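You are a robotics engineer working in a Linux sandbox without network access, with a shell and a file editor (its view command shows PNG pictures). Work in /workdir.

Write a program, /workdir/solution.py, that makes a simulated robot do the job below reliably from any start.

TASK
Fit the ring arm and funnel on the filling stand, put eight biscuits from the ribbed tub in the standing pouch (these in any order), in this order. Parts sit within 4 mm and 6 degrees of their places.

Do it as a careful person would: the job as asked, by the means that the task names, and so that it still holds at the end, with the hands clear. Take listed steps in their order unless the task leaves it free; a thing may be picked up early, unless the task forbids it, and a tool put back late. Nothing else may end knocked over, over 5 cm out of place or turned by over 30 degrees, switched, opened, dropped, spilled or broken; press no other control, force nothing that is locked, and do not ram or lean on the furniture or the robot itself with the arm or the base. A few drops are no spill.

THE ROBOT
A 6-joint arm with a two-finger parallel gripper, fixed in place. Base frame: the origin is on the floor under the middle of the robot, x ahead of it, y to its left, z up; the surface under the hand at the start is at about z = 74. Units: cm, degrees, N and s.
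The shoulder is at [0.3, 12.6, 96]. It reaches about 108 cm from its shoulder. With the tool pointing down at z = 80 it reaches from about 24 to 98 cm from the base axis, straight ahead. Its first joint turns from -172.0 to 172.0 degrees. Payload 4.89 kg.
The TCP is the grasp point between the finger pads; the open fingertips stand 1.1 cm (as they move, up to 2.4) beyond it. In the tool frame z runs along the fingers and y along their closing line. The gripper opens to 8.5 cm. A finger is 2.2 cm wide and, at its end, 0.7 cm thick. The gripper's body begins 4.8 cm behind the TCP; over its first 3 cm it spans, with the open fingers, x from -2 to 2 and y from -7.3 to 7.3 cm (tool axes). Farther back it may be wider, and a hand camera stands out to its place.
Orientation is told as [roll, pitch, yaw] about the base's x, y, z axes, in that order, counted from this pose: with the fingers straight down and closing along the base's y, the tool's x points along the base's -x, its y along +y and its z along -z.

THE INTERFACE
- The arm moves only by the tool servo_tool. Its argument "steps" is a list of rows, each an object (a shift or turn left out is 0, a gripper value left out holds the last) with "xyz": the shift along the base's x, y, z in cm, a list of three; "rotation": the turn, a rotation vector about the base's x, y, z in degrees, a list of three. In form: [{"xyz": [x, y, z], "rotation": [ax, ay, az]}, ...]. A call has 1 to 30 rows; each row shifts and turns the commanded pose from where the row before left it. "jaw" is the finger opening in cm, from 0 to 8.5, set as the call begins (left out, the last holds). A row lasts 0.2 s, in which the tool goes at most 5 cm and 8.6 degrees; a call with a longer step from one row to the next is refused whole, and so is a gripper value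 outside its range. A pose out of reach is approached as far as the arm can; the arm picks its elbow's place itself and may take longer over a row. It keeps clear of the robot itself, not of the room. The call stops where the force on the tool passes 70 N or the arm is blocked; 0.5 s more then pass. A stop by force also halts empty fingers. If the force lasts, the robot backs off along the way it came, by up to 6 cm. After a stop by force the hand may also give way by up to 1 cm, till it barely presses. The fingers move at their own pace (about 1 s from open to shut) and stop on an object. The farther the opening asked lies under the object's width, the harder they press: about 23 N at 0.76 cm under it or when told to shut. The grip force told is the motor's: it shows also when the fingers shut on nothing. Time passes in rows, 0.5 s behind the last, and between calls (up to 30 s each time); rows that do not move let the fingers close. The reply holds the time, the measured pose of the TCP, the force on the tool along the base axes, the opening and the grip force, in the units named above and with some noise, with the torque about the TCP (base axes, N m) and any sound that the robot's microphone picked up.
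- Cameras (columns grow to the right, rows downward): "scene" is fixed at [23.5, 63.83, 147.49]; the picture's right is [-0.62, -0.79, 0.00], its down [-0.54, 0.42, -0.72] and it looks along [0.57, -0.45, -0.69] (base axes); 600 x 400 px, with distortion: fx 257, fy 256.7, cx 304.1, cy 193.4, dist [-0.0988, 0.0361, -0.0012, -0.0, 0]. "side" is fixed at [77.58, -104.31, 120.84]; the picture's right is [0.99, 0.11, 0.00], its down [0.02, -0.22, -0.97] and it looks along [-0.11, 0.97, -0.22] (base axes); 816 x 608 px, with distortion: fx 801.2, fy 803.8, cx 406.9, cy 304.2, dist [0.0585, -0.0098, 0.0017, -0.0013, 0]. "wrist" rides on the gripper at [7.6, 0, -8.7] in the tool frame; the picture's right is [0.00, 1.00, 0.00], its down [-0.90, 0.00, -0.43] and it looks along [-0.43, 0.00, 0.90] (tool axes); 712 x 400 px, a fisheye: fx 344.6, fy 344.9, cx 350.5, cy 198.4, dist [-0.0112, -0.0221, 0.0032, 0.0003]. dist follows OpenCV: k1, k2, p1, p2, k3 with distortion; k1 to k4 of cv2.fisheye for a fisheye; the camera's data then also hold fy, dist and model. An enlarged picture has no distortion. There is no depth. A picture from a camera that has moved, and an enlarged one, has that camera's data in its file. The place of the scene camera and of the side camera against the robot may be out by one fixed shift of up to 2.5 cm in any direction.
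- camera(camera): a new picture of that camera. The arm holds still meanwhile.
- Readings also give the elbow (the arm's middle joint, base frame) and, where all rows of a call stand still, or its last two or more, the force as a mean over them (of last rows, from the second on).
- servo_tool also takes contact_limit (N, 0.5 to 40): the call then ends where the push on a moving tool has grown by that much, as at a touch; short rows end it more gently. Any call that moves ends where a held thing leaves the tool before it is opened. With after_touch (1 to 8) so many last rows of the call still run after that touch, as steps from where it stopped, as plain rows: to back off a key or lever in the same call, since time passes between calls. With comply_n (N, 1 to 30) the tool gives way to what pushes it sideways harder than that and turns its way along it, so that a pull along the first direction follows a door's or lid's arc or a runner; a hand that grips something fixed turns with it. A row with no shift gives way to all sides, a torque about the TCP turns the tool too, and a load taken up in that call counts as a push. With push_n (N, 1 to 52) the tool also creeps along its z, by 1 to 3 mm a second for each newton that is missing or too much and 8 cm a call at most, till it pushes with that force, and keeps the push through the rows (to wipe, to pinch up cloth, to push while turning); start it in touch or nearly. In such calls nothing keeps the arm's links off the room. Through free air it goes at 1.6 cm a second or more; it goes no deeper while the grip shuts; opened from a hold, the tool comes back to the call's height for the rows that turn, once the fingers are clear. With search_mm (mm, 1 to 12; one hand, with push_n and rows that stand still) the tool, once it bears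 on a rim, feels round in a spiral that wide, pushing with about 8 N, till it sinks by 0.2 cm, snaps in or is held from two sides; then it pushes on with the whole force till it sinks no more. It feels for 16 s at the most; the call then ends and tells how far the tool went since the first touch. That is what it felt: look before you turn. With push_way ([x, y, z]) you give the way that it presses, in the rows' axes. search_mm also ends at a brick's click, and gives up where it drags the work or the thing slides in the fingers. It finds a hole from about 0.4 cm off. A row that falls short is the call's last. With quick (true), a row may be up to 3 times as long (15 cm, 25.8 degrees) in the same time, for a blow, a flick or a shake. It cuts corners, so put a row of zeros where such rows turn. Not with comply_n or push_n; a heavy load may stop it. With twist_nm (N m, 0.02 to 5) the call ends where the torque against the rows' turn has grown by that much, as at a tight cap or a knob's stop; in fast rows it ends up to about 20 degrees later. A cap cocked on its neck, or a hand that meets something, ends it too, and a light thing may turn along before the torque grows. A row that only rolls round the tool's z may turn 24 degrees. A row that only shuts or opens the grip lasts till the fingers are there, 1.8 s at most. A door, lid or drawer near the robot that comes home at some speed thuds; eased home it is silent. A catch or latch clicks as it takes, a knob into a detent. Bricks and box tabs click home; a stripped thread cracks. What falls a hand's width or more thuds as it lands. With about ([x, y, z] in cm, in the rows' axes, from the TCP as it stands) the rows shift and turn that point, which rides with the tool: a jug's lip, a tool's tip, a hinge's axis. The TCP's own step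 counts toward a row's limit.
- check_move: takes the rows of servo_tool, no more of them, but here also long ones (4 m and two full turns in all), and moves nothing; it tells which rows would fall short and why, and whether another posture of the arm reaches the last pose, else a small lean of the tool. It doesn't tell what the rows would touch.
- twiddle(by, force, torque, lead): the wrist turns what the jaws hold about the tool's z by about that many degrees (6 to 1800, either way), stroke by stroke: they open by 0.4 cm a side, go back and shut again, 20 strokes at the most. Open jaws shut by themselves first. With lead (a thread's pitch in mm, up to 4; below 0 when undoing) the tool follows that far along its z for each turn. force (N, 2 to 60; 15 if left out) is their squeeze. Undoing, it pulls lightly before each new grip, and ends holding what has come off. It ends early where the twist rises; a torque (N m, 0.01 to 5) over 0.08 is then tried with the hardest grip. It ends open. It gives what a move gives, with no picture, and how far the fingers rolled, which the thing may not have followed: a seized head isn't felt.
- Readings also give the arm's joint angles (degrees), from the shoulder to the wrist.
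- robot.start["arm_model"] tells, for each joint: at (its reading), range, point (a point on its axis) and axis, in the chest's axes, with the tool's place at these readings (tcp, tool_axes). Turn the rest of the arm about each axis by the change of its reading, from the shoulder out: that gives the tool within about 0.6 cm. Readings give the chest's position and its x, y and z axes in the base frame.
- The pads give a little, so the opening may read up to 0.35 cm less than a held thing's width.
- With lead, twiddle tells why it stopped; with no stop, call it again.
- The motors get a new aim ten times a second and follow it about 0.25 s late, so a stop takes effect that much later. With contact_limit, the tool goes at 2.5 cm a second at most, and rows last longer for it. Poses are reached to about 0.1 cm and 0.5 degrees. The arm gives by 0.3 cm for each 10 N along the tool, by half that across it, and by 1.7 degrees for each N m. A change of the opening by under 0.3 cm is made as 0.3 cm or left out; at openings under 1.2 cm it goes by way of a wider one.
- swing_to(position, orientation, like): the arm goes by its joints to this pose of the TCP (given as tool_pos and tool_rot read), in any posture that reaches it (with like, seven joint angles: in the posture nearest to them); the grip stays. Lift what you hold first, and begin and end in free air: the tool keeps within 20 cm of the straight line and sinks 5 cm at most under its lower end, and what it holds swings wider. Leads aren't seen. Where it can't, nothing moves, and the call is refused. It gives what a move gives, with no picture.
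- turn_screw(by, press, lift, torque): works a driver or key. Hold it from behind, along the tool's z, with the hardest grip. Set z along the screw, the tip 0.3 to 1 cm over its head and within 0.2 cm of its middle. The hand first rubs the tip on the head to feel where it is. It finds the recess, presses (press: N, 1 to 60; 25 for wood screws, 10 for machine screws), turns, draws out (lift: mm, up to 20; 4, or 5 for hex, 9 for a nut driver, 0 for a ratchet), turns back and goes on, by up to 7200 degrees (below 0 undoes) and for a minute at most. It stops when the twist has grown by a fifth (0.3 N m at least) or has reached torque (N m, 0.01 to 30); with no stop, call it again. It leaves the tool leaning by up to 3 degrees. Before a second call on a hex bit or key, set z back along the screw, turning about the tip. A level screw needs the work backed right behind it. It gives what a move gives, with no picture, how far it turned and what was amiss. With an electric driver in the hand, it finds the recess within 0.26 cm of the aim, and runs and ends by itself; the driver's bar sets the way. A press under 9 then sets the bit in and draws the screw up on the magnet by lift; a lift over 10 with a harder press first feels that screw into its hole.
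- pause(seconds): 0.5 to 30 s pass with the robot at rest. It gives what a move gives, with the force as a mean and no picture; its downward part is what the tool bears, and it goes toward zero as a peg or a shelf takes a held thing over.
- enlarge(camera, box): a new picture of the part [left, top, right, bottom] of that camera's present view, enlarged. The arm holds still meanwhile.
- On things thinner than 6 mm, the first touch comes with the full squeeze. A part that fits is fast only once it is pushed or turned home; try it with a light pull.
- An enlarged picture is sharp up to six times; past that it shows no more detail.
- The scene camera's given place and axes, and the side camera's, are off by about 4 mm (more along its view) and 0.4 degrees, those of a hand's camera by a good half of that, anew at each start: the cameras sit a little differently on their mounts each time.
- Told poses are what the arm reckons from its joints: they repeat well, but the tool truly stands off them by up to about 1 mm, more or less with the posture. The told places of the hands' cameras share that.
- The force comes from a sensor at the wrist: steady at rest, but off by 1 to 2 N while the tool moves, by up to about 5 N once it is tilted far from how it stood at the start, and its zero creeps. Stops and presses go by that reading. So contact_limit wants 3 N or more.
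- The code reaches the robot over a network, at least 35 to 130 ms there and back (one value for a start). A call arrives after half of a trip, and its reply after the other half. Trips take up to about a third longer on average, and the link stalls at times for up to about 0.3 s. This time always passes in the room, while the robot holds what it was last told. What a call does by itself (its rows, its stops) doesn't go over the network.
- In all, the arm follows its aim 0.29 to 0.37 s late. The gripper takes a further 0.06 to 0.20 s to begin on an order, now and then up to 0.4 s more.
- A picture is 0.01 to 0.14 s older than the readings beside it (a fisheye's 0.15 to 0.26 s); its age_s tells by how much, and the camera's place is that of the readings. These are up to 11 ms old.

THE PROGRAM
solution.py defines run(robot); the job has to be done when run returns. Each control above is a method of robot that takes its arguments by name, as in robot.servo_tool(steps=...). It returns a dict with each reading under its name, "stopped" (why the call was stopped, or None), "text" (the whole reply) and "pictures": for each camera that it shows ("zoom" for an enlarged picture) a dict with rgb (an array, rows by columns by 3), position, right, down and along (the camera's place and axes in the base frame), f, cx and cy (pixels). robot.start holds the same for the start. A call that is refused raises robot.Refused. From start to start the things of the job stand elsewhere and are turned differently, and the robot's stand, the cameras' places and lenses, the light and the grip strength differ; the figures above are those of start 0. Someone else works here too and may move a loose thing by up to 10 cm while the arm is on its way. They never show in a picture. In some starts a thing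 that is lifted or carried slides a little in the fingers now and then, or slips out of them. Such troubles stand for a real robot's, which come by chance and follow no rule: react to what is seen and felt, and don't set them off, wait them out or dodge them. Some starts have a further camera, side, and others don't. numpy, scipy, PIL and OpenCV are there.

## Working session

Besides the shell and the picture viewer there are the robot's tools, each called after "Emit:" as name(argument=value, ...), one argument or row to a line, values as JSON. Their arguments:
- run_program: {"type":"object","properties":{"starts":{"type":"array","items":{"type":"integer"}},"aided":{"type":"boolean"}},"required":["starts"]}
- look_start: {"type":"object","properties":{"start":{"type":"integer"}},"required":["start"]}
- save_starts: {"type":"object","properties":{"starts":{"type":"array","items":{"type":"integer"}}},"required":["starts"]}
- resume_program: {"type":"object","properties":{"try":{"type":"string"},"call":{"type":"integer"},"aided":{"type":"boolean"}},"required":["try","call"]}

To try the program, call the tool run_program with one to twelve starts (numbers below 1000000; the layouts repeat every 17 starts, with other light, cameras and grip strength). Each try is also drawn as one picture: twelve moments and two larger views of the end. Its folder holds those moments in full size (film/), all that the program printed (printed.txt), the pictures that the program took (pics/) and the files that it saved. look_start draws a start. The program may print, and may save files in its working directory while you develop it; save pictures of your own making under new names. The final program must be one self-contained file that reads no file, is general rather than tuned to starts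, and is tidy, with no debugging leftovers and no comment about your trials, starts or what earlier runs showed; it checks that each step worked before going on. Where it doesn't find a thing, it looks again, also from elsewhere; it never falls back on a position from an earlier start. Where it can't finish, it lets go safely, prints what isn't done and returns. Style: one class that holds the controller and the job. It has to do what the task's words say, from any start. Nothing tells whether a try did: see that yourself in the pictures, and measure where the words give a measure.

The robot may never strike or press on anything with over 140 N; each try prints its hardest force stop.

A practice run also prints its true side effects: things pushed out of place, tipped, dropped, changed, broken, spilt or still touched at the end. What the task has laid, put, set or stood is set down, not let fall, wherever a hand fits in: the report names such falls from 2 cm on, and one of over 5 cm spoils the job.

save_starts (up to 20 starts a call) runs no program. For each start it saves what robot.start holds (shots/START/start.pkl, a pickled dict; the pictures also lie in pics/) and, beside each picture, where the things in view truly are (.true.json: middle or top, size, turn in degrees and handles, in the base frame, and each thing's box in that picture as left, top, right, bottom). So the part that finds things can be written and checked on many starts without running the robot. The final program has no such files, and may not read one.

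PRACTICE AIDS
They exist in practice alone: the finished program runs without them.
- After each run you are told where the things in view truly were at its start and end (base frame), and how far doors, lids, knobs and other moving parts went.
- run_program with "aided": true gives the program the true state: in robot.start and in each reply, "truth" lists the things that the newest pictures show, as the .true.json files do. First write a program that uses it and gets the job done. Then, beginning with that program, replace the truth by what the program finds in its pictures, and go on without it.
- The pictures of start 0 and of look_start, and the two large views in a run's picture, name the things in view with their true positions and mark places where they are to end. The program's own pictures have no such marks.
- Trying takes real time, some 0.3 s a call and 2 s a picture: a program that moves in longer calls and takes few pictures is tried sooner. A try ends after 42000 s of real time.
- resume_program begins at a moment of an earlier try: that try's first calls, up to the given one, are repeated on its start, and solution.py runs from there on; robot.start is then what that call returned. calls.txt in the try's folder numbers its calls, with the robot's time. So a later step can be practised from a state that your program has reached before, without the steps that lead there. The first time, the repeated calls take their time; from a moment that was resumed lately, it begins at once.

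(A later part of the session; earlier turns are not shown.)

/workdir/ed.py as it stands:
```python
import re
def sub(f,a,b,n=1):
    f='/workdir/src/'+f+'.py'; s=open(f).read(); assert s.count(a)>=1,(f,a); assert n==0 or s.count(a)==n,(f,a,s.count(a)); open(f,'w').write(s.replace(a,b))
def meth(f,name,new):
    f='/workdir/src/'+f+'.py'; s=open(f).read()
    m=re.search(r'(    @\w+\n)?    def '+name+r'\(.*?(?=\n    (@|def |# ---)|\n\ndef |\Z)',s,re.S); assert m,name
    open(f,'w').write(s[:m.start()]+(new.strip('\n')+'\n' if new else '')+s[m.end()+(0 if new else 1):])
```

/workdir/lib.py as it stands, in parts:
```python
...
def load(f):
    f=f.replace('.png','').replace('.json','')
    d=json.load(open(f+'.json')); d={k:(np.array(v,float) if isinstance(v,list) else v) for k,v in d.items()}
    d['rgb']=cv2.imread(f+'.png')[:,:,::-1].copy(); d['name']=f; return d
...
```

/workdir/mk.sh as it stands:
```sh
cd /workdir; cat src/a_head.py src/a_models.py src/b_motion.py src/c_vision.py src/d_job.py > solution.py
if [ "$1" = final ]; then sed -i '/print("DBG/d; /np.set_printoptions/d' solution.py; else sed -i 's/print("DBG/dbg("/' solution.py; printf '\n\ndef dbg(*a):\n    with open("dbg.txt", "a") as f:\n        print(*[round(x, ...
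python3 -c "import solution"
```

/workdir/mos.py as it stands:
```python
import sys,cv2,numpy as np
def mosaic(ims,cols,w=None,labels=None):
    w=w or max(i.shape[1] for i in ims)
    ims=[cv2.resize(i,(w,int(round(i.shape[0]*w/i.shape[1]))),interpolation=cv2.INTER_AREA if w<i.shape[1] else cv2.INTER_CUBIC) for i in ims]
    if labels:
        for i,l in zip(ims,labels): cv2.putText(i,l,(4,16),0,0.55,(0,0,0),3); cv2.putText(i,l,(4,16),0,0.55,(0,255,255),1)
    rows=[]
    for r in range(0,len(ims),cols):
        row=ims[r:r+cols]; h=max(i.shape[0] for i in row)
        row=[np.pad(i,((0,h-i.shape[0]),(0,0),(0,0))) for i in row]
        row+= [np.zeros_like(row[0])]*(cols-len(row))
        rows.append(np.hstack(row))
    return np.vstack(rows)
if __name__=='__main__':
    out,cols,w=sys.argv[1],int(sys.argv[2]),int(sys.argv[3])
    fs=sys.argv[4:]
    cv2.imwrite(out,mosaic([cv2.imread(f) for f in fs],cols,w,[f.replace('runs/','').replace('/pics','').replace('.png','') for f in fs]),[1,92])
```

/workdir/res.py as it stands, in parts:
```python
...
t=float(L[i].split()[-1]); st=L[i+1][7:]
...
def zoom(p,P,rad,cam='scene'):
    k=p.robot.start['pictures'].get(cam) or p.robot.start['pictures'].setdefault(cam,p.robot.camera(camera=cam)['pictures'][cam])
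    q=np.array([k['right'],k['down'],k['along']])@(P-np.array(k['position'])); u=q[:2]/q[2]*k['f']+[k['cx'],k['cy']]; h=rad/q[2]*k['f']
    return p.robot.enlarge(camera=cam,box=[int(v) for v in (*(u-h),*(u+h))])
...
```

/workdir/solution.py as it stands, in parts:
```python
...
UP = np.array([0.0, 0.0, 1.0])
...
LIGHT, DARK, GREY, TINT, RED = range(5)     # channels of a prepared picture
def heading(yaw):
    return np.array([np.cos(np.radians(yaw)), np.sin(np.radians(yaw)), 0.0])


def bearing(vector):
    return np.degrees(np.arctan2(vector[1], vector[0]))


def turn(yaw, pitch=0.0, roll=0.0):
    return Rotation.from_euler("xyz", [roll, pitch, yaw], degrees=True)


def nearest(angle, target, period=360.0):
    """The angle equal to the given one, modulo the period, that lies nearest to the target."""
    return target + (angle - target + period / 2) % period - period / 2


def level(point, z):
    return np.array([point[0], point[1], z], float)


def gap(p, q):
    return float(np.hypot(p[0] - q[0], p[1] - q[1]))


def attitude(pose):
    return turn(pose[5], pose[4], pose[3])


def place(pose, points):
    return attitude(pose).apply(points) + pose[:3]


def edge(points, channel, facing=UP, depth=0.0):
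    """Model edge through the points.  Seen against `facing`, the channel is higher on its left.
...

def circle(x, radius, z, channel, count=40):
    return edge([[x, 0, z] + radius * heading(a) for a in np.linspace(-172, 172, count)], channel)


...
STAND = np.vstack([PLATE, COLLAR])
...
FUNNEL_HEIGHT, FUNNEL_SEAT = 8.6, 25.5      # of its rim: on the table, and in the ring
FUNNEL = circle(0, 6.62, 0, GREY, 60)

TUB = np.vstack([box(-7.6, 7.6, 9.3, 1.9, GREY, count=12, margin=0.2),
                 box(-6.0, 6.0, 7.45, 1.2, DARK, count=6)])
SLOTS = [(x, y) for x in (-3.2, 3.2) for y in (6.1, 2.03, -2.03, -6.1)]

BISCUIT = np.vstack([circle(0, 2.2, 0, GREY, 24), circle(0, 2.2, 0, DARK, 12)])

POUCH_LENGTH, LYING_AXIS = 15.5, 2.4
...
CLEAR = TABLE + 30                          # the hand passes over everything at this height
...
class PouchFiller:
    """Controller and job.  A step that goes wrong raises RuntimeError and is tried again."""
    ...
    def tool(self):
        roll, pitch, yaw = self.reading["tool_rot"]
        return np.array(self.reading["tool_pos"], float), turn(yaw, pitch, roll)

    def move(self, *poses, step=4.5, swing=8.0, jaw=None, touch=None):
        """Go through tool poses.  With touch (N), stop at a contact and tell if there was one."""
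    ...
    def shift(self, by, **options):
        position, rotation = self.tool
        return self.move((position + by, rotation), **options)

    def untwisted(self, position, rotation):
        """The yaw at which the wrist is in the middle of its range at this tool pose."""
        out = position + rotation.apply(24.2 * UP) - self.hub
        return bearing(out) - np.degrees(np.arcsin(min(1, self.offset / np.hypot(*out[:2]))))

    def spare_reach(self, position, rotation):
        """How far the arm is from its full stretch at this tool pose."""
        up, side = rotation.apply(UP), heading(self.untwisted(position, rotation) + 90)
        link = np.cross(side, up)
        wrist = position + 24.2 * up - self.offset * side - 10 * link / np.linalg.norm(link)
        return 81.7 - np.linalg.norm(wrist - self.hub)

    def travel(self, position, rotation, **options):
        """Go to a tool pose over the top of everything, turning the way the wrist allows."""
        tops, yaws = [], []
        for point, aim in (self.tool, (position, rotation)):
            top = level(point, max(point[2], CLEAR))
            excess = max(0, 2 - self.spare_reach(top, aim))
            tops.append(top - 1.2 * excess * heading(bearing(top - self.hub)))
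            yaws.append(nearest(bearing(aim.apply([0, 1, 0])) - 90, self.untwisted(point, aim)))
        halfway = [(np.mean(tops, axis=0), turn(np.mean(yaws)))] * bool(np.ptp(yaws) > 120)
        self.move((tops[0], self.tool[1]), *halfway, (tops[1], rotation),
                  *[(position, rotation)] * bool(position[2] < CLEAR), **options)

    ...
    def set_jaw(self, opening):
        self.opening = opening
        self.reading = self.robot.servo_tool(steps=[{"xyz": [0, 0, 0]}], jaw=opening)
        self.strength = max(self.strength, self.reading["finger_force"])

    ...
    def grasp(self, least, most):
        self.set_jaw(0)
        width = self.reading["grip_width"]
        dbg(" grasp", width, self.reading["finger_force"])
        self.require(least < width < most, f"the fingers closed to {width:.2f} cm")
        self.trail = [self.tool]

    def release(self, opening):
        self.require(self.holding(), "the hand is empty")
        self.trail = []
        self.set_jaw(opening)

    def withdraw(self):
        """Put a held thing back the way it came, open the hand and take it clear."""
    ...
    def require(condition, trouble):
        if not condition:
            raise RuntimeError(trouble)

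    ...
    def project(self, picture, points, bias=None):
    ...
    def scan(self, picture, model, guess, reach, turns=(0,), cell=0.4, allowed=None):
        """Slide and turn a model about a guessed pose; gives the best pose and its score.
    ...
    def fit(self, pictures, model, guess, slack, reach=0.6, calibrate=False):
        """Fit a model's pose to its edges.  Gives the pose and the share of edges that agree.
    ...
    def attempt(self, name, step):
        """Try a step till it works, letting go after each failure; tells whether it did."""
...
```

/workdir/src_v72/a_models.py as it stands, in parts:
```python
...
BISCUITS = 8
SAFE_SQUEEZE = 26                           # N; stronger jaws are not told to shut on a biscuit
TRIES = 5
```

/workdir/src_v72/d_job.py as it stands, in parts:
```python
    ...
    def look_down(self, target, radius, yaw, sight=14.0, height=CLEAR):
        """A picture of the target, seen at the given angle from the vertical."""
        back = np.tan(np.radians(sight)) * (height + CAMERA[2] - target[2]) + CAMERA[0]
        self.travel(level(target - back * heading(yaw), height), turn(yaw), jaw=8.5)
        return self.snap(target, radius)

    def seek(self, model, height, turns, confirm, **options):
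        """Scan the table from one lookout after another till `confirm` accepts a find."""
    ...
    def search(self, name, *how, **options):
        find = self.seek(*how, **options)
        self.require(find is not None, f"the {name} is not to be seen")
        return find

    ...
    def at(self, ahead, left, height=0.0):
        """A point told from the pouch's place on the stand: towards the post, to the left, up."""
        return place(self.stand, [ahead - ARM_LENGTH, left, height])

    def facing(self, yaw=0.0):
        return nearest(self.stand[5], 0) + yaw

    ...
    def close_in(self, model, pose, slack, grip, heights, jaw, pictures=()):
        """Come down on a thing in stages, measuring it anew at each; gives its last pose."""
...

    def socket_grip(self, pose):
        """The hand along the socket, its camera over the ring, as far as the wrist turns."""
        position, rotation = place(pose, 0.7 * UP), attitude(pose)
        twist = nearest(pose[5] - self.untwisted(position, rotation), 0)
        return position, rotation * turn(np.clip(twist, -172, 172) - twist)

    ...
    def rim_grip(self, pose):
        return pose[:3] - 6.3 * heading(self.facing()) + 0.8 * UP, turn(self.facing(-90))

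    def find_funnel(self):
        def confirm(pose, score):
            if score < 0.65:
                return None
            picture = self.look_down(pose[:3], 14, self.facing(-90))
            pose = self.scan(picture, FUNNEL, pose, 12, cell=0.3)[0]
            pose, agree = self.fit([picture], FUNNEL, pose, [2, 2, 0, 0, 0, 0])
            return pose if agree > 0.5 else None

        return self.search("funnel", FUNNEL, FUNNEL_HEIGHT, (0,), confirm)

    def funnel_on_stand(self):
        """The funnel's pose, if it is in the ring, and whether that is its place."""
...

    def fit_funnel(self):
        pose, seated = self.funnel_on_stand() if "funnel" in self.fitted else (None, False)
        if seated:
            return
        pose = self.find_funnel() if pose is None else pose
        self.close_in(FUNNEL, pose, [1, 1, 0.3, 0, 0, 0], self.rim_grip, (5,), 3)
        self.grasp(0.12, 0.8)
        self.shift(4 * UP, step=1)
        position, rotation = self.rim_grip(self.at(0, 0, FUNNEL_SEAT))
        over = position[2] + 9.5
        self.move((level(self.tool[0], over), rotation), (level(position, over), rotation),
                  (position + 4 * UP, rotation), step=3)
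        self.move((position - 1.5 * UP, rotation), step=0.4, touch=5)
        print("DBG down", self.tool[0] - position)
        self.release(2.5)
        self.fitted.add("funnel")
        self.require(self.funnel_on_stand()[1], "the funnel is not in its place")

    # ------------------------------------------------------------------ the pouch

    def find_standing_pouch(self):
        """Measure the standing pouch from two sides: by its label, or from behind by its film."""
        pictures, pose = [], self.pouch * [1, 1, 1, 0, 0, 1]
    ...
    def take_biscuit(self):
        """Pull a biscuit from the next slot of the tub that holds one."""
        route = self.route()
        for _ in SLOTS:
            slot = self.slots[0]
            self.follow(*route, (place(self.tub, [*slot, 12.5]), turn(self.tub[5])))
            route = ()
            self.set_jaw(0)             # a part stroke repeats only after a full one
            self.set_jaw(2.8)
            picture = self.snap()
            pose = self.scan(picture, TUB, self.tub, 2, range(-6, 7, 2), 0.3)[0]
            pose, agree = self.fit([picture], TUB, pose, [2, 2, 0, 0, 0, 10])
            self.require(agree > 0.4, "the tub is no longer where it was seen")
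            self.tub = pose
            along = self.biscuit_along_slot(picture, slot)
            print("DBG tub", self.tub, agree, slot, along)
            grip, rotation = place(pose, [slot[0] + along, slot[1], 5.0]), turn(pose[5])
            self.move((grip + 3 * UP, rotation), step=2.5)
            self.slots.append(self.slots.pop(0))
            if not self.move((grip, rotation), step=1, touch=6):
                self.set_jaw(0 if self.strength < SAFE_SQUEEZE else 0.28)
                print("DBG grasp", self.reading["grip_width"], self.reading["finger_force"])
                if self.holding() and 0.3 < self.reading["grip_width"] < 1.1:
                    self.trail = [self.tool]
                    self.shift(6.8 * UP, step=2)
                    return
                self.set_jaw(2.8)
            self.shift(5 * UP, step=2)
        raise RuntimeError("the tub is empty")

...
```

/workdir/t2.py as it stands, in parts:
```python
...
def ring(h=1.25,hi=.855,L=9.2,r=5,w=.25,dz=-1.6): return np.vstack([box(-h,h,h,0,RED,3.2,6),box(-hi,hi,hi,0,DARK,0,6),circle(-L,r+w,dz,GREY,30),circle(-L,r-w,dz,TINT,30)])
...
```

View /workdir/runs/072_start99/film.png

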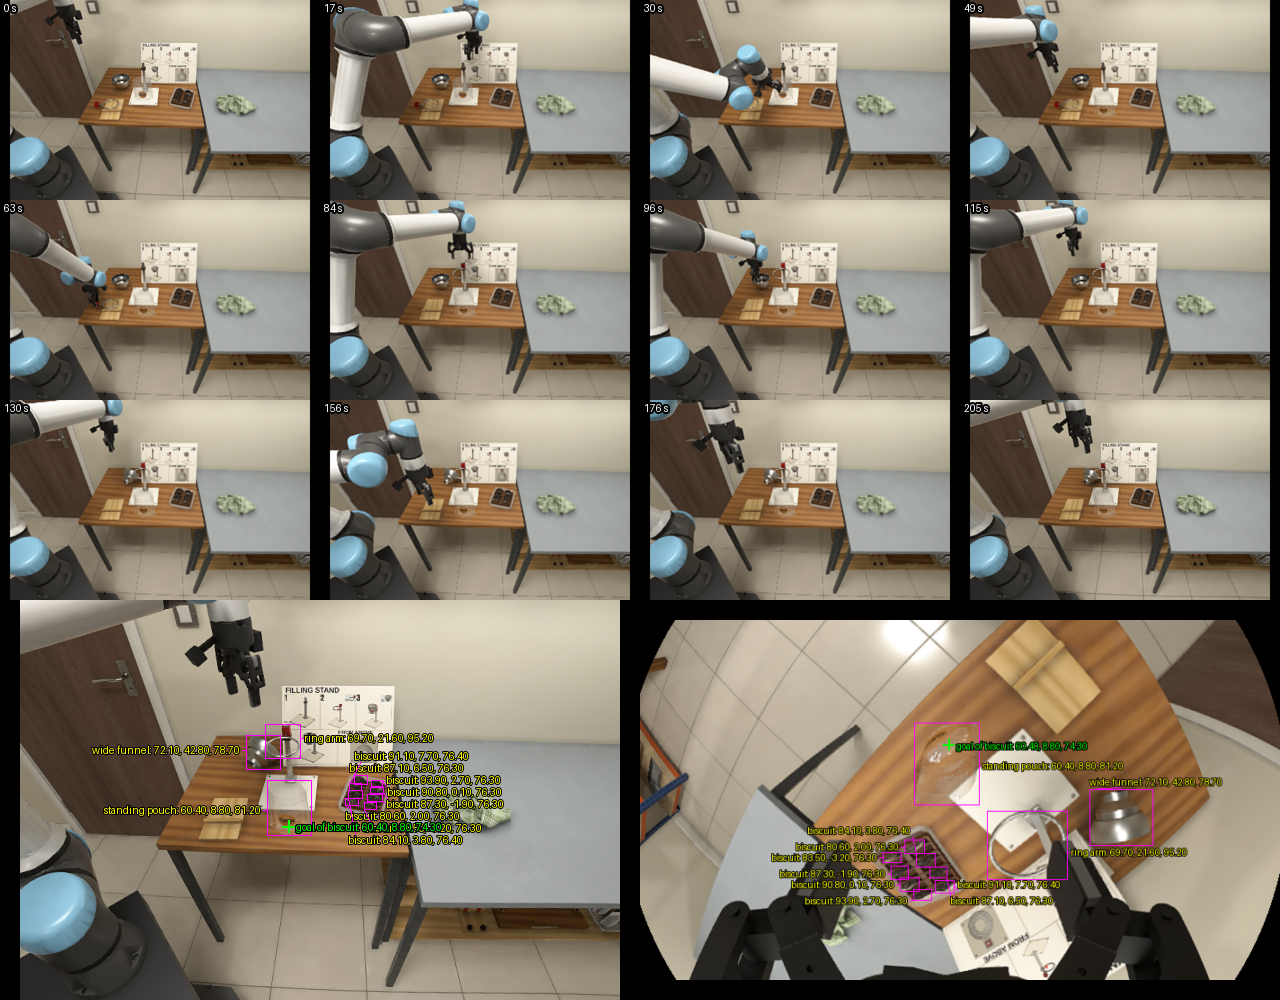

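```bash
cd /workdir && cp -r src src_v72 && python3 - <<'EOF'
from ed import *
sub('src/a_models.py','SAFE_SQUEEZE = 26                           # N; stronger jaws are not told to shut on a biscuit\n','PINCHES = (26, 0), (31, 0.28), (999, 0.47)  # jaws up to this strength (N) close so far on a biscuit\n')
sub('src/d_job.py','self.set_jaw(0 if self.strength < SAFE_SQUEEZE else 0.28)','self.set_jaw(next(jaw for most, jaw in PINCHES if self.strength < most))')
EOF
cat res.py; cat > f.sh <<'XEOF'
sh mk.sh; cat >> solution.py <<'EOF'
def resumed(robot):
    np.set_printoptions(precision=2, suppress=True, linewidth=170)
    p=PouchFiller(robot)
    if 'wrist' not in robot.start['pictures']: robot.start['pictures'].update(robot.camera(camera='wrist')['pictures'])
    p.stand=np.r_[np.array([69.7,21.6,74])+(9.18-2.6)*heading(45),0,0,45]; p.pouch=np.array([60.4,8.8,74,0,0,45.]); p.fitted.add('ring arm')
    return p
def truth(p): return [{k:v for k,v in t.items()} for t in p.robot.camera(camera='scene')['truth'] if 'funnel' in t['name']]
EOF
XEOF
sh f.sh; cat >> solution.py <<'EOF'
def run(robot):
    p=resumed(robot); print(truth(p))
    c=np.array([72.1,42.8,78.7])
    p.look_down(c,14,0,sight=1)
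    p.look_down(c,9,0,sight=1)
    p.look_down(c,12,0,sight=35)
    p.look_down(c,12,-90,sight=35)
EOF
```

```text
"""res.py RUN STEPTEXT [nth]: appends resumed() with the state at that step; prints the call to resume from"""
import sys,re
d='runs/'+sys.argv[1]; L=open(d+'/dbg.txt').read().split('\n')
i=[k for k,l in enumerate(L) if l.startswith(' step') and sys.argv[2] in l][int(sys.argv[3]) if len(sys.argv)>3 else 0]
t=float(L[i].split()[-1]); st=L[i+1][7:]
C=[l.split() for l in open(d+'/calls.txt') if l[0].isdigit()]
n=max(int(c[0]) for c in C if float(c[1])<=t+.01)
if n<len(C) and [c for c in C if int(c[0])==n+1][0][3] in('enlarge','camera'): n+=1
print(L[i],'call',n)
open('solution.py','a').write(f"""

def resumed(robot):
    np.set_printoptions(precision=2, suppress=True, linewidth=170)
    p=PouchFiller(robot)
    for k,v in {st}.items(): setattr(p,k,[tuple(s) for s in v] if k=='slots' else np.array(v) if isinstance(v,list) else v)
    if 'wrist' not in robot.start['pictures']: robot.start['pictures'].update(robot.camera(camera='wrist')['pictures'])
    return p
def zoom(p,P,rad,cam='scene'):
    k=p.robot.start['pictures'].get(cam) or p.robot.start['pictures'].setdefault(cam,p.robot.camera(camera=cam)['pictures'][cam])
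    q=np.array([k['right'],k['down'],k['along']])@(P-np.array(k['position'])); u=q[:2]/q[2]*k['f']+[k['cx'],k['cy']]; h=rad/q[2]*k['f']
    return p.robot.enlarge(camera=cam,box=[int(v) for v in (*(u-h),*(u+h))])
def inhand(p):
    pos,rot=p.tool; T=[t for t in p.robot.camera(camera='wrist')['truth'] if t['name']=='biscuit']
    t=min(T,key=lambda t:np.linalg.norm(t['centre']-pos)); return np.round(rot.inv().apply(t['centre']-pos),2).tolist(),p.reading['grip_width'],p.reading['finger_force']
""")Traceback (most recent call last):
  File "<stdin>", line 2, in <module>
  File "/workdir/ed.py", line 3, in sub
    f='/workdir/src/'+f+'.py'; s=open(f).read(); assert s.count(a)>=1,(f,a); assert n==0 or s.count(a)==n,(f,a,s.count(a)); open(f,'w').write(s.replace(a,b))
                                 ~~~~^^^
FileNotFoundError: [Errno 2] No such file or directory: '/workdir/src/src/a_models.py.py'
```

Emit:
resume_program(
  try="072_start99",
  call=78,
  aided=true,
)

```text
start 99: the program ran to its end; ended at 149 s after 14 calls; force stops 0; side effects: fill pouch was pushed out of place; picture: runs/081_start99/film.png
truly, at the start (base frame, cm): ring arm middle [46.0, 31.2, 75.8], turned 51.0 degrees; wide funnel middle [63.9, 41.2, 78.3], turned -141.0 degrees; biscuit middle [87.1, 6.5, 76.3], turned -70.0 degrees; standing pouch middle [67.9, 19.8, 82.0]; biscuit middle [90.8, 0.1, 76.3], turned -59.0 degrees; biscuit middle [87.3, -1.9, 76.3], turned -59.0 degrees; biscuit middle [93.9, 2.7, 76.3], turned -70.0 degrees; biscuit middle [91.1, 7.7, 76.4], turned -59.0 degrees; biscuit middle [80.6, 2.0, 76.3], turned -59.0 degrees; biscuit middle [83.5, -3.2, 76.3], turned -70.0 degrees; biscuit middle [84.1, 3.8, 76.4], turned -59.0 degrees
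truly, at the end (base frame, cm): ring arm middle [69.7, 21.6, 95.2], turned -45.0 degrees; wide funnel middle [72.1, 42.8, 78.7], turned -124.0 degrees; biscuit middle [87.1, 6.5, 76.3], turned -70.0 degrees; standing pouch middle [60.4, 8.8, 81.2]; biscuit middle [90.8, 0.1, 76.3], turned -59.0 degrees; biscuit middle [87.3, -1.9, 76.3], turned -59.0 degrees; biscuit middle [93.9, 2.7, 76.3], turned -70.0 degrees; biscuit middle [91.1, 7.7, 76.4], turned -59.0 degrees; biscuit middle [80.6, 2.0, 76.3], turned -59.0 degrees; biscuit middle [83.5, -3.2, 76.3], turned -70.0 degrees; biscuit middle [84.1, 3.8, 76.4], turned -59.0 degrees; light switch rocker middle [69.6, 76.7, 124.3], turned to 7.0 degrees (shut -7.0, open 7.0)
truly, parts that move: light switch rocker turns from -7 (shut) to 7 (open) degrees: 7 at the start, 7 to 7 on the way, 7 at the end
[{'name': 'wide funnel', 'centre': [72.1, 42.8, 78.7], 'size': [12.8, 12.8, 8.6], 'yaw': -124.0, 'tilt': 63, 'foot_top_z': [69.2, 88.1]}]
```

```bash
cd /workdir && python3 - <<'EOF'
from ed import *
sub('a_models','SAFE_SQUEEZE = 26                           # N; stronger jaws are not told to shut on a biscuit\n','PINCHES = (26, 0), (31, 0.28), (999, 0.47)  # jaws up to this strength (N) close so far on a biscuit\n')
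sub('d_job','self.set_jaw(0 if self.strength < SAFE_SQUEEZE else 0.28)','self.set_jaw(next(jaw for most, jaw in PINCHES if self.strength < most))')
EOF
ls runs/081_start99/pics | tail -14; cat lib.py | head -40; python3 mos.py m.jpg 2 600 $(ls runs/081_start99/pics/*zoom.png runs/081_start99/pics/*wrist.png | sort | tail -4)
```

```text
100_wrist.json
100_wrist.png
101_scene.json
101_scene.png
104_zoom.json
104_zoom.png
107_zoom.json
107_zoom.png
111_zoom.json
111_zoom.png
114_zoom.json
114_zoom.png
import json,cv2,numpy as np
from scipy.spatial.transform import Rotation as Rot
from scipy.optimize import least_squares
from scipy import ndimage as ndi
from mos import mosaic
np.set_printoptions(precision=3,suppress=True,linewidth=160)
def load(f):
    f=f.replace('.png','').replace('.json','')
    d=json.load(open(f+'.json')); d={k:(np.array(v,float) if isinstance(v,list) else v) for k,v in d.items()}
    d['rgb']=cv2.imread(f+'.png')[:,:,::-1].copy(); d['name']=f; return d
def axes(p): return np.array([p['right'],p['down'],p['along']])
def proj(p,P,cal=np.zeros(6)):
    q=(np.asarray(P,float)-p['position'])@axes(p).T
    q=(q-cal[:3])@Rot.from_rotvec(cal[3:],degrees=True).as_matrix()
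    return q[...,:2]/q[...,2:]*p['f']+[p['cx'],p['cy']]
def tri(obs,cal=np.zeros(6),x0=(70,0,80)):
    r=least_squares(lambda P:np.concatenate([proj(p,P,cal)-u for p,u in obs]),x0); return r.x,np.abs(r.fun).max()
def back(p,u,z):
    d=np.r_[(np.asarray(u,float)-[p['cx'],p['cy']])/p['f'],1]@axes(p); return p['position']+d*(z-p['position'][2])/d[2]
def seg(a,b,n=12,m=0.12):
    a,b=np.array(a,float),np.array(b,float); t=np.linspace(m,1-m,n)[:,None]
    return a+(b-a)*t, np.tile((b-a)/np.linalg.norm(b-a),(n,1))
def cat(L): return np.vstack([a for a,b in L]),np.vstack([b for a,b in L])
def edges(p,u,n,w):
    if 'sm' not in p: p['sm']=cv2.GaussianBlur(np.sqrt(p['rgb'].astype(np.float32)),(0,0),1.0)
    s=np.arange(-w,w+.01,.5); q=(u[:,None]+n[:,None]*s[None,:,None]).astype(np.float32)
    v=cv2.remap(p['sm'],q[...,0],q[...,1],cv2.INTER_LINEAR,borderMode=cv2.BORDER_REPLICATE)
    g=np.linalg.norm(np.gradient(v,axis=1),axis=2); g=ndi.gaussian_filter1d(g,1.0,axis=1)
    i=g[:,1:-1].argmax(1)+1; r=np.arange(len(u)); a,b,c=g[r,i-1],g[r,i],g[r,i+1]
    d=s[i]+.5*np.clip(.5*(a-c)/np.minimum(a-2*b+c,-1e-9),-1,1)
    H,W=p['rgb'].shape[:2]
    ok=(b>=a)&(b>=c)&(b>0.08)&(u[:,0]>3)&(u[:,1]>3)&(u[:,0]<W-4)&(u[:,1]<H-4)
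    return u+n*d[:,None],ok
def fit(model,x,pics,ws=(20,12,6,4,3),cal=None,prior=None):
    x=np.r_[x,np.zeros(6)] if cal is None else np.array(x,float)
    C=lambda x:x[-6:] if cal is None else cal
    for w in ws:
        M=[]
        for p in pics:
            P,T=model(x,p); u=proj(p,P,C(x)); t=proj(p,P+.01*T,C(x))-u; t/=np.linalg.norm(t,axis=1)[:,None]; n=t[:,::-1]*[1,-1]
```

View /workdir/m.jpg

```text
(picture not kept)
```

```bash
cd /workdir && sh mk.sh && cat > t10.py <<'EOF'
from solution import *
import solution as S, lib, glob
p=PouchFiller.__new__(PouchFiller); p.bias=np.zeros(6)
P=[lib.load('runs/081_start99/pics/%d_zoom'%i) for i in (104,107,111,114)]
def arc(r,z,ch,span,n): return edge([z*UP+r*heading(a) for a in np.linspace(-span,span,n)],ch)
M=np.vstack([arc(6.35,0,DARK,115,40)])
g=np.r_[np.array([72.1,42.8,80.2])+3.8*heading(15),0,63,15]
g,s=p.scan(P[0],M,g,4,range(-20,21,2),0.2); print(g,s)
g,a=p.fit([P[0],P[1],P[3]],M,g,[1,1,1,3,5,5]); print(g,a)
for r,z in ((5.5,-2.2),(5.7,-2.4),(5.9,-2.4),(5.7,-2.8),(6,-2.8),(6.2,-2.4)):
    print(r,z,[round(p.scan(q,arc(r,z,LIGHT,70,20),g,0.01,cell=0.15)[1],2) for q in P])
out=[]
for q in P:
    im=q['rgb'][:,:,::-1].copy()
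    for m,c in ((arc(6.35,0,DARK,180,60),(0,255,0)),(arc(5.9,-2.4,0,80,30),(255,0,255))):
        for u in p.project(q,place(g,m[:,:3])): cv2.circle(im,tuple(int(v) for v in u),2,c,-1)
    out.append(cv2.resize(im,(500,500)))
cv2.imwrite('m.jpg',np.vstack([np.hstack(out[:2]),np.hstack(out[2:])]))
for f in sorted(glob.glob('runs/072_start99/pics/*wrist.png'))[-15:-10]:
    q=lib.load(f); mid=np.r_[q['position'][:2]+[22.6,0],78.7,0,0,0]
    print(f,[ (np.round(x[0][:2],1),round(x[1],2)) for x in (p.scan(q,circle(0,r,0,GREY),mid,40,cell=c) for r,c in ((5.5,1.5),(5,2),(5,1)))])
EOF
python3 t10.py
```

```text
[76.171 43.384 80.2    0.    63.    13.   ] 0.6193485856056213
[76.301 43.452 79.791  0.031 63.108 13.282] 0.5666666666666667
5.5 -2.2 [0.23, 0.18, 0.17, 0.78]
5.7 -2.4 [0.24, 0.15, -0.09, 0.76]
5.9 -2.4 [0.23, 0.22, 0.04, 0.84]
5.7 -2.8 [0.17, 0.15, 0.03, 0.35]
6 -2.8 [0.17, 0.13, 0.28, 0.28]
6.2 -2.4 [0.25, 0.11, 0.14, 0.61]
runs/072_start99/pics/100_wrist.png [(array([75.6, 44.5]), 0.87), (array([76.1, 44. ]), 0.97), (array([75.1, 46. ]), 0.84)]
runs/072_start99/pics/104_wrist.png [(array([49.5, 28. ]), 0.79), (array([77., 44.]), 0.82), (array([76., 43.]), 0.77)]
runs/072_start99/pics/107_wrist.png [(array([50.6, 25.6]), 0.78), (array([86.1, 12.1]), 0.73), (array([50.1, 25.1]), 0.7)]
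runs/072_start99/pics/111_wrist.png [(array([73. , 42.1]), 0.89), (array([73. , 44.1]), 0.97), (array([72. , 42.1]), 0.83)]
runs/072_start99/pics/114_wrist.png [(array([48.6, 26.4]), 0.83), (array([77.1, 44. ]), 0.72), (array([49.1, 26. ]), 0.65)]
```

View /workdir/m.jpg

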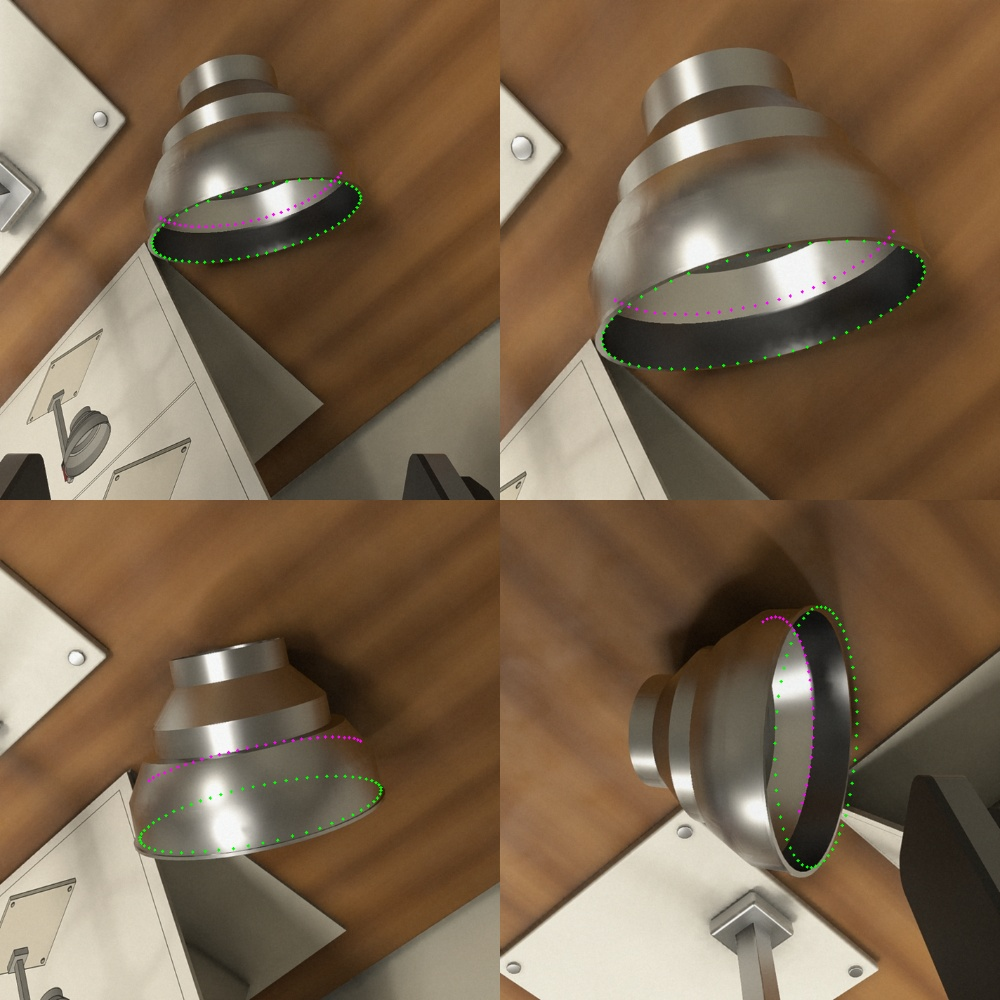

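```bash
cd /workdir && python3 - <<'EOF'
from ed import *
sub('a_head','''def circle(x, radius, z, channel, count=40):
    return edge([[x, 0, z] + radius * heading(a) for a in np.linspace(-172, 172, count)], channel)
''','''def circle(x, radius, z, channel, count=40, span=172):
    return edge([[x, 0, z] + radius * heading(a) for a in np.linspace(-span, span, count)], channel)
''')
sub('a_models','''FUNNEL = circle(0, 6.62, 0, GREY, 60)
''','''FUNNEL = circle(0, 6.62, 0, GREY, 60)

# Toppled, the funnel is a grey blot from afar, and its mouth a dark crescent from above.
TOPPLED_HEIGHT, TOPPLED_TILT = 5.9, 63
FUNNEL_BLOT = circle(0, 5, 0, GREY)
FUNNEL_MOUTH = np.vstack([circle(0, 6.35, 0, DARK, 30, 115), circle(0, 6.45, 0, GREY, 12, 80),
                          circle(0, 6.1, -2, LIGHT, 16, 62)])
''')
meth('d_job','socket_grip','''    def socket_grip(self, pose):
        """The hand along the socket, its camera over the ring."""
        return self.within_twist(place(pose, 0.7 * UP), attitude(pose))
''')
sub('b_motion','''    def spare_reach(self''','''    def wound_yaw(self, position, rotation):
        """The yaw of a tool pose, counted the way round that the wrist can turn."""
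        return nearest(bearing(rotation.apply([0, 1, 0])) - 90, self.untwisted(position, rotation))

    def within_twist(self, position, rotation):
        """The tool pose, as far as the wrist turns."""
        twist = self.wound_yaw(position, rotation) - self.untwisted(position, rotation)
        return position, rotation * turn(np.clip(twist, -172, 172) - twist)

    def spare_reach(self''')
sub('b_motion','yaws.append(nearest(bearing(aim.apply([0, 1, 0])) - 90, self.untwisted(point, aim)))','yaws.append(self.wound_yaw(point, aim))')
sub('d_job','''    def find_funnel(self):
''','''    def upright_funnel(self):
        """The pose of the funnel's rim, if it stands on the table."""
''')
sub('d_job','''        return self.search("funnel", FUNNEL, FUNNEL_HEIGHT, (0,), confirm)
''','''        return self.seek(FUNNEL, FUNNEL_HEIGHT, (0,), confirm)

    def reach_toppled_funnel(self):
        """Straddle the rim where it runs upward; gives the tool pose that seats it from there."""
        def confirm(pose, score):
            print("DBG blot", pose, score)
            if score < 0.7:
                return None
            picture = self.look_down(pose[:3], 16, 0, sight=1)
            pose[4] = TOPPLED_TILT
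            pose, score = self.scan(picture, FUNNEL_MOUTH, pose, 10, range(0, 360, 4), 0.3)
            pose, agree = self.fit([picture], FUNNEL_MOUTH, pose, slack)
            print("DBG mouth", pose, score, agree)
            return pose if min(score, agree) > 0.6 else None

        def grip(pose):
            rotation = attitude(pose) * turn(0, -50)
            tips = place(pose, [1, 6.3 * side, -0.9])
            return self.within_twist(tips + rotation.apply(2.4 * UP), rotation)

        slack = [2, 2, 0, 0, 0, 10]
        pose = self.search("funnel", FUNNEL_BLOT, TOPPLED_HEIGHT, (0,), confirm, cell=2)
        side = max((1, -1), key=lambda y: gap(place(pose, [0, y, 0]), self.stand))
        self.close_in(FUNNEL_MOUTH, pose, slack, grip, (14,), 3.5)
        return grip(np.r_[self.at(0, 0, FUNNEL_SEAT), 0, 0, self.facing(45 * side - 45)])
''')
meth('d_job','fit_funnel','''    def fit_funnel(self):
        pose, seated = self.funnel_on_stand() if "funnel" in self.fitted else (None, False)
        if seated:
            return
        pose = self.upright_funnel() if pose is None else pose
        if pose is None:
            position, rotation = self.reach_toppled_funnel()
        else:
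            self.close_in(FUNNEL, pose, [1, 1, 0.3, 0, 0, 0], self.rim_grip, (5,), 3)
            position, rotation = self.rim_grip(self.at(0, 0, FUNNEL_SEAT))
        self.grasp(0.12, 0.9)
        self.shift(4 * UP, step=1)
        over = position[2] + (12 if pose is None else 9.5)
        self.travel(level(position, over), rotation, clear=over, step=3)
        self.move((position + 4 * UP, rotation), step=3)
        self.move((position - 1.5 * UP, rotation), step=0.4, touch=5)
        print("DBG down", self.tool[0] - position)
        self.release(2.5)
        self.fitted.add("funnel")
        self.shift(3 * UP, step=2)
        self.require(self.funnel_on_stand()[1], "the funnel is not in its place")
''')
sub('b_motion','def travel(self, position, rotation, **options):','def travel(self, position, rotation, clear=CLEAR, **options):')
sub('b_motion','top = level(point, max(point[2], CLEAR))','top = level(point, max(point[2], clear))')
sub('b_motion','*[(position, rotation)] * bool(position[2] < CLEAR), **options)','*[(position, rotation)] * bool(position[2] < clear), **options)')
EOF
grep -n "def socket_grip" -A8 src/d_job.py; sed -n '/def fit_funnel/,/def find_standing/p' src/d_job.py | tail -8
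# recover stand and bias offline from that run's pictures
ls runs/072_start99/pics/*.png | head -8; python3 - <<'EOF'
import subprocess; subprocess.run('sh mk.sh',shell=True)
from solution import *
import lib,glob
p=PouchFiller.__new__(PouchFiller); p.bias=np.zeros(6)
Z=sorted(glob.glob('runs/072_start99/pics/*zoom.png'))[:4]
for k in (0,1):
    print(p.fit([lib.load(f) for f in Z[k:k+2]],STAND,np.r_[np.array([67.9,19.8,74])+9.18*heading(45),0,0,45],[2,2,0,0,0,10],0.8,True))
EOF
```

```text
117:    def socket_grip(self, pose):
118-        """The hand along the socket, its camera over the ring."""
119-        return self.within_twist(place(pose, 0.7 * UP), attitude(pose))
120-
121-    def socket_over_post(self, height):
122-        """The tool pose that holds the socket's top over the post, as it sits in the hand."""
123-        position, rotation = self.tool
124-        guess = np.r_[position - 0.7 * UP, rotation.as_euler("xyz", degrees=True)]
125-        held, agree = self.fit([self.snap()], RING_ARM, guess, [0.3, 0.3, 0.5, 1, 5, 1], 0.5)
        self.release(2.5)
        self.fitted.add("funnel")
        self.shift(3 * UP, step=2)
        self.require(self.funnel_on_stand()[1], "the funnel is not in its place")

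    # ------------------------------------------------------------------ the pouch

    def find_standing_pouch(self):
runs/072_start99/pics/000_scene.png
runs/072_start99/pics/000_side.png
runs/072_start99/pics/000_wrist.png
runs/072_start99/pics/003_wrist.png
runs/072_start99/pics/007_zoom.png
runs/072_start99/pics/011_zoom.png
runs/072_start99/pics/015_zoom.png
runs/072_start99/pics/019_zoom.png
(array([74.418, 26.302, 74.   ,  0.   ,  0.   , 45.075,  0.232,  0.063, -0.291,  0.081,  0.154,  0.03 ]), 0.89937106918239)
(array([74.474, 26.287, 74.   ,  0.   ,  0.   , 45.109,  0.221,  0.085, -0.379,  0.134,  0.054,  0.034]), 1.0)
```

```bash
cd /workdir && python3 - <<'EOF'
s=open('f.sh').read()
s=s.replace("p.stand=np.r_[np.array([69.7,21.6,74])+(9.18-2.6)*heading(45),0,0,45];","p.stand=np.array([74.474,26.287,74,0,0,45.109]); p.bias=np.array([0.221,0.085,-0.379,0.134,0.054,0.034]);")
s=s.replace("EOF\n\n","")
s=s[:s.rindex("EOF")]+'''def topple(p,a,b,yaw):
    def grip(pose):
        rotation = attitude(pose) * turn(0, -50)
        return p.within_twist(place(pose, [1, -6.3, -0.9]) + rotation.apply(2.4 * UP), rotation)
    pos,rot=grip(np.r_[p.at(0,0,FUNNEL_SEAT),0,0,p.facing(-90)])
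    p.travel(pos+6*UP,rot,jaw=3.5); p.move((pos,rot),step=1); p.set_jaw(0); p.shift(12*UP,step=2)
    pos,rot=grip(np.r_[p.at(a,b,5.9),0,63,yaw])
    p.travel(pos+3*UP,rot,clear=112,step=3); p.shift(-4*UP,step=.4,touch=5); p.set_jaw(3.5); p.shift(8*rot.apply(UP),step=2); p.withdraw(); p.fitted.discard('funnel')
EOF
'''
open('f.sh','w').write(s)
EOF
sh f.sh; cat >> solution.py <<'EOF'
def run(robot):
    p=resumed(robot)
    for case in [None,(0,24,185),(-6,26,100),(4,22,-70),(8,26,-140)]:
        if case: topple(p,*case)
        print(case,[(t['centre'],t.get('tilt')) for t in truth(p)])
        ok=p.attempt('funnel',p.fit_funnel)
        print(ok,p.reading['clock'],[(t['centre'],t.get('tilt')) for t in truth(p)])
        if not ok: break
EOF
```

```text
  File "<stdin>", line 4
    s=s[:s.rindex("EOF")]+'''def topple(p,a,b,yaw):
                          ^
SyntaxError: unterminated triple-quoted string literal (detected at line 11)
bash: unexpected EOF while looking for matching `''
```

Emit:
resume_program(
  try="072_start99",
  call=78,
  aided=true,
)

```text
start 99: the program crashed; ended at 141 s after 5 calls; force stops 0; side effects: fill pouch was pushed out of place; picture: runs/082_start99/film.png
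truly, at the start (base frame, cm): ring arm middle [46.0, 31.2, 75.8], turned 51.0 degrees; wide funnel middle [63.9, 41.2, 78.3], turned -141.0 degrees; biscuit middle [87.1, 6.5, 76.3], turned -70.0 degrees; standing pouch middle [67.9, 19.8, 82.0]; biscuit middle [90.8, 0.1, 76.3], turned -59.0 degrees; biscuit middle [87.3, -1.9, 76.3], turned -59.0 degrees; biscuit middle [93.9, 2.7, 76.3], turned -70.0 degrees; biscuit middle [91.1, 7.7, 76.4], turned -59.0 degrees; biscuit middle [80.6, 2.0, 76.3], turned -59.0 degrees; biscuit middle [83.5, -3.2, 76.3], turned -70.0 degrees; biscuit middle [84.1, 3.8, 76.4], turned -59.0 degrees
truly, at the end (base frame, cm): ring arm middle [69.7, 21.6, 95.2], turned -45.0 degrees; wide funnel middle [72.1, 42.8, 78.7], turned -124.0 degrees; biscuit middle [87.1, 6.5, 76.3], turned -70.0 degrees; standing pouch middle [60.4, 8.8, 81.2]; biscuit middle [90.8, 0.1, 76.3], turned -59.0 degrees; biscuit middle [87.3, -1.9, 76.3], turned -59.0 degrees; biscuit middle [93.9, 2.7, 76.3], turned -70.0 degrees; biscuit middle [91.1, 7.7, 76.4], turned -59.0 degrees; biscuit middle [80.6, 2.0, 76.3], turned -59.0 degrees; biscuit middle [83.5, -3.2, 76.3], turned -70.0 degrees; biscuit middle [84.1, 3.8, 76.4], turned -59.0 degrees; ring rest middle [47.0, 26.0, 75.0], turned -43.0 degrees
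Traceback (most recent call last):
  File "solution.py", line 1086, in run
    PouchFiller(robot).run()
    ~~~~~~~~~~~~~~~~~~~~~~^^
  File "solution.py", line 1077, in run
    undone = self.work_through(opening + filling + closing)
  File "solution.py", line 1059, in work_through
    while steps and self.attempt(*steps[0]):
                    ~~~~~~~~~~~~^^^^^^^^^^^
  File "solution.py", line 1051, in attempt
    if self.works(name, step):
       ~~~~~~~~~~^^^^^^^^^^^^
  File "solution.py", line 1039, in works
    action()
    ~~~~~~^^
  File "solution.py", line 492, in find_stand
    state = self.search("filling stand", PLATE, 0, range(0, 90, 4), confirm)
  File "solution.py", line 454, in search
    find = self.seek(*how, **options)
  File "solution.py", line 448, in seek
    find = confirm(*self.scan(self.surveys[lookout], model, middle, 40, turns, **options))
  File "solution.py", line 478, in confirm
    above = self.look_down(middle, 22, 0, sight=16, height=CLEAR + 12)
  File "solution.py", line 439, in look_down
    return self.snap(target, radius)
           ~~~~~~~~~^^^^^^^^^^^^^^^^
  File "solution.py", line 421, in snap
    lens = self.robot.start["pictures"]["wrist"]
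           ~~~~~~~~~~~~~~~~~~~~~~~~~~~~^^^^^^^^^
KeyError: 'wrist'
```

```bash
cd /workdir && d=$(ls -d runs/*_start99 | tail -1); echo $d; grep -v "^ state" $d/dbg.txt | cut -c1-170
```

```text
runs/082_start99
 step find the stand 134.4
```

```bash
cd /workdir && cat > h_funnel.py <<'EOF'


def resumed(robot):
    np.set_printoptions(precision=2, suppress=True, linewidth=170)
    p=PouchFiller(robot)
    if 'wrist' not in robot.start['pictures']: robot.start['pictures'].update(robot.camera(camera='wrist')['pictures'])
    p.stand=np.array([74.474,26.287,74,0,0,45.109]); p.bias=np.array([0.221,0.085,-0.379,0.134,0.054,0.034])
    p.pouch=np.array([60.4,8.8,74,0,0,45.]); p.fitted.add('ring arm')
    return p
def truth(p): return [(t['centre'],t.get('tilt')) for t in p.robot.camera(camera='side')['truth'] if 'funnel' in t['name']]
def topple(p,a,b,yaw):
    def grip(pose):
        rotation = attitude(pose) * turn(0, -50)
        return p.within_twist(place(pose, [1, -6.3, -0.9]) + rotation.apply(2.4 * UP), rotation)
    pos,rot=grip(np.r_[p.at(0,0,FUNNEL_SEAT),0,0,p.facing(-90)])
    p.travel(pos+6*UP,rot,jaw=3.5); p.move((pos,rot),step=1); p.set_jaw(0); p.shift(12*UP,step=2)
    pos,rot=grip(np.r_[p.at(a,b,5.9),0,63,yaw])
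    p.travel(pos+3*UP,rot,clear=112,step=3); p.shift(-4*UP,step=.4,touch=5); p.set_jaw(3.5); p.shift(8*rot.apply(UP),step=2); p.withdraw(); p.fitted.discard('funnel')
def run(robot):
    p=resumed(robot)
    for case in CASES:
        if case: topple(p,*case)
        print(case,truth(p))
        ok=p.attempt('funnel',p.fit_funnel)
        print(ok,p.reading['clock'],truth(p))
        if not ok: break
EOF
sh mk.sh; cat h_funnel.py >> solution.py; echo "CASES=[None,(0,24,185),(-6,26,100),(4,22,-70),(8,26,-140)]" >> solution.py; python3 -c "import solution"; tail -3 solution.py
```

```text
        print(ok,p.reading['clock'],truth(p))
        if not ok: break
CASES=[None,(0,24,185),(-6,26,100),(4,22,-70),(8,26,-140)]
```

Emit:
resume_program(
  try="072_start99",
  call=78,
  aided=true,
)

```text
start 99: the program ran to its end; ended at 355 s after 150 calls; force stops 0; side effects: fill pouch was pushed out of place; picture: runs/083_start99/film.png
truly, at the start (base frame, cm): ring arm middle [46.0, 31.2, 75.8], turned 51.0 degrees; wide funnel middle [63.9, 41.2, 78.3], turned -141.0 degrees; biscuit middle [87.1, 6.5, 76.3], turned -70.0 degrees; standing pouch middle [67.9, 19.8, 82.0]; biscuit middle [90.8, 0.1, 76.3], turned -59.0 degrees; biscuit middle [87.3, -1.9, 76.3], turned -59.0 degrees; biscuit middle [93.9, 2.7, 76.3], turned -70.0 degrees; biscuit middle [91.1, 7.7, 76.4], turned -59.0 degrees; biscuit middle [80.6, 2.0, 76.3], turned -59.0 degrees; biscuit middle [83.5, -3.2, 76.3], turned -70.0 degrees; biscuit middle [84.1, 3.8, 76.4], turned -59.0 degrees
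truly, at the end (base frame, cm): ring arm middle [69.7, 21.6, 95.2], turned -45.0 degrees; wide funnel middle [72.1, 42.8, 78.7], turned -124.0 degrees; biscuit middle [87.1, 6.5, 76.3], turned -70.0 degrees; standing pouch middle [60.4, 8.8, 81.2]; biscuit middle [90.8, 0.1, 76.3], turned -59.0 degrees; biscuit middle [87.3, -1.9, 76.3], turned -59.0 degrees; biscuit middle [93.9, 2.7, 76.3], turned -70.0 degrees; biscuit middle [91.1, 7.7, 76.4], turned -59.0 degrees; biscuit middle [80.6, 2.0, 76.3], turned -59.0 degrees; biscuit middle [83.5, -3.2, 76.3], turned -70.0 degrees; biscuit middle [84.1, 3.8, 76.4], turned -59.0 degrees; light switch rocker middle [69.6, 76.7, 124.3], turned to 7.0 degrees (shut -7.0, open 7.0); leaflet middle [99.8, 28.3, 87.3], turned -44.0 degrees; ring rest middle [47.0, 26.0, 75.0], turned -43.0 degrees
truly, parts that move: light switch rocker turns from -7 (shut) to 7 (open) degrees: 7 at the start, 7 to 7 on the way, 7 at the end
None [([72.1, 42.8, 78.7], 63)]
Trouble (funnel): a pose is out of reach
Trouble (funnel): a pose is out of reach
Trouble (funnel): a pose is out of reach
Trouble (funnel): a pose is out of reach
Trouble (funnel): a pose is out of reach
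False 354.6 [([72.1, 42.8, 78.7], 63)]
```

```bash
cd /workdir && d=$(ls -d runs/*_start99 | tail -1); echo $d; grep -v "^ state" $d/dbg.txt | cut -c1-170
```

```text
runs/083_start99
 step funnel 134.4
 blot [72.  42.  79.9  0.   0.   0. ] 0.92
 mouth [76.16 43.72 79.9   0.   63.   13.42] 0.57 0.83
 blot [69.   2.  79.9  0.   0.   0. ] 0.84
 mouth [78.43  1.26 79.9   0.   63.   39.87] 0.4 0.33
 blot [84.  10.  79.9  0.   0.   0. ] 0.75
 mouth [ 87.94   3.92  79.9    0.    63.   236.28] 0.52 0.36
 blot [73.  44.  79.9  0.   0.   0. ] 0.93
 mouth [76.18 43.7  79.9   0.   63.   13.38] 0.65 0.79
 trouble a pose is out of reach 174.0 [73.21 47.26 99.29] 3.55 0.0 None
 step funnel 176.2
 blot [72.  42.  79.9  0.   0.   0. ] 0.91
 mouth [76.14 43.72 79.9   0.   63.   13.39] 0.57 0.79
 blot [69.   2.  79.9  0.   0.   0. ] 0.79
 mouth [78.52  1.15 79.9   0.   63.   38.65] 0.37 0.36
 blot [84.  10.  79.9  0.   0.   0. ] 0.74
 mouth [ 87.95   3.96  79.9    0.    63.   236.58] 0.52 0.33
 blot [73.  44.  79.9  0.   0.   0. ] 0.95
 mouth [76.15 43.72 79.9   0.   63.   13.33] 0.65 0.81
 trouble a pose is out of reach 219.8 [73.19 47.37 99.22] 3.48 0.1 None
 step funnel 222.0
 blot [72.  42.  79.9  0.   0.   0. ] 0.9
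 mouth [76.16 43.72 79.9   0.   63.   13.42] 0.57 0.84
 blot [69.   2.  79.9  0.   0.   0. ] 0.82
 mouth [78.67  1.02 79.9   0.   63.   37.73] 0.39 0.33
 blot [50.  26.  79.9  0.   0.   0. ] 0.71
 mouth [52.88 30.51 79.9   0.   63.   40.9 ] 0.3 0.17
 blot [73.  44.  79.9  0.   0.   0. ] 0.94
 mouth [76.16 43.7  79.9   0.   63.   13.35] 0.61 0.81
 trouble a pose is out of reach 264.3 [73.26 47.25 99.3 ] 3.52 0.0 None
 step funnel 266.5
 blot [72.  42.  79.9  0.   0.   0. ] 0.93
 mouth [76.15 43.75 79.9   0.   63.   13.26] 0.56 0.79
 blot [69.   2.  79.9  0.   0.   0. ] 0.83
 mouth [78.32  1.35 79.9   0.   63.   40.54] 0.39 0.29
 blot [50.  26.  79.9  0.   0.   0. ] 0.69
 blot [73.  44.  79.9  0.   0.   0. ] 0.94
 mouth [76.15 43.71 79.9   0.   63.   13.37] 0.62 0.83
 trouble a pose is out of reach 307.7 [73.16 47.39 99.28] 3.48 0.1 None
 step funnel 309.9
 blot [72.  42.  79.9  0.   0.   0. ] 0.92
 mouth [76.16 43.73 79.9   0.   63.   13.45] 0.57 0.81
 blot [69.   2.  79.9  0.   0.   0. ] 0.83
 mouth [78.33  1.32 79.9   0.   63.   40.63] 0.44 0.33
 blot [84.  10.  79.9  0.   0.   0. ] 0.73
 mouth [ 87.85   3.92  79.9    0.    63.   236.23] 0.51 0.41
 blot [73.  44.  79.9  0.   0.   0. ] 0.93
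 mouth [76.18 43.69 79.9   0.   63.   13.39] 0.65 0.79
 trouble a pose is out of reach 352.4 [73.26 47.28 99.27] 3.52 0.0 None
```

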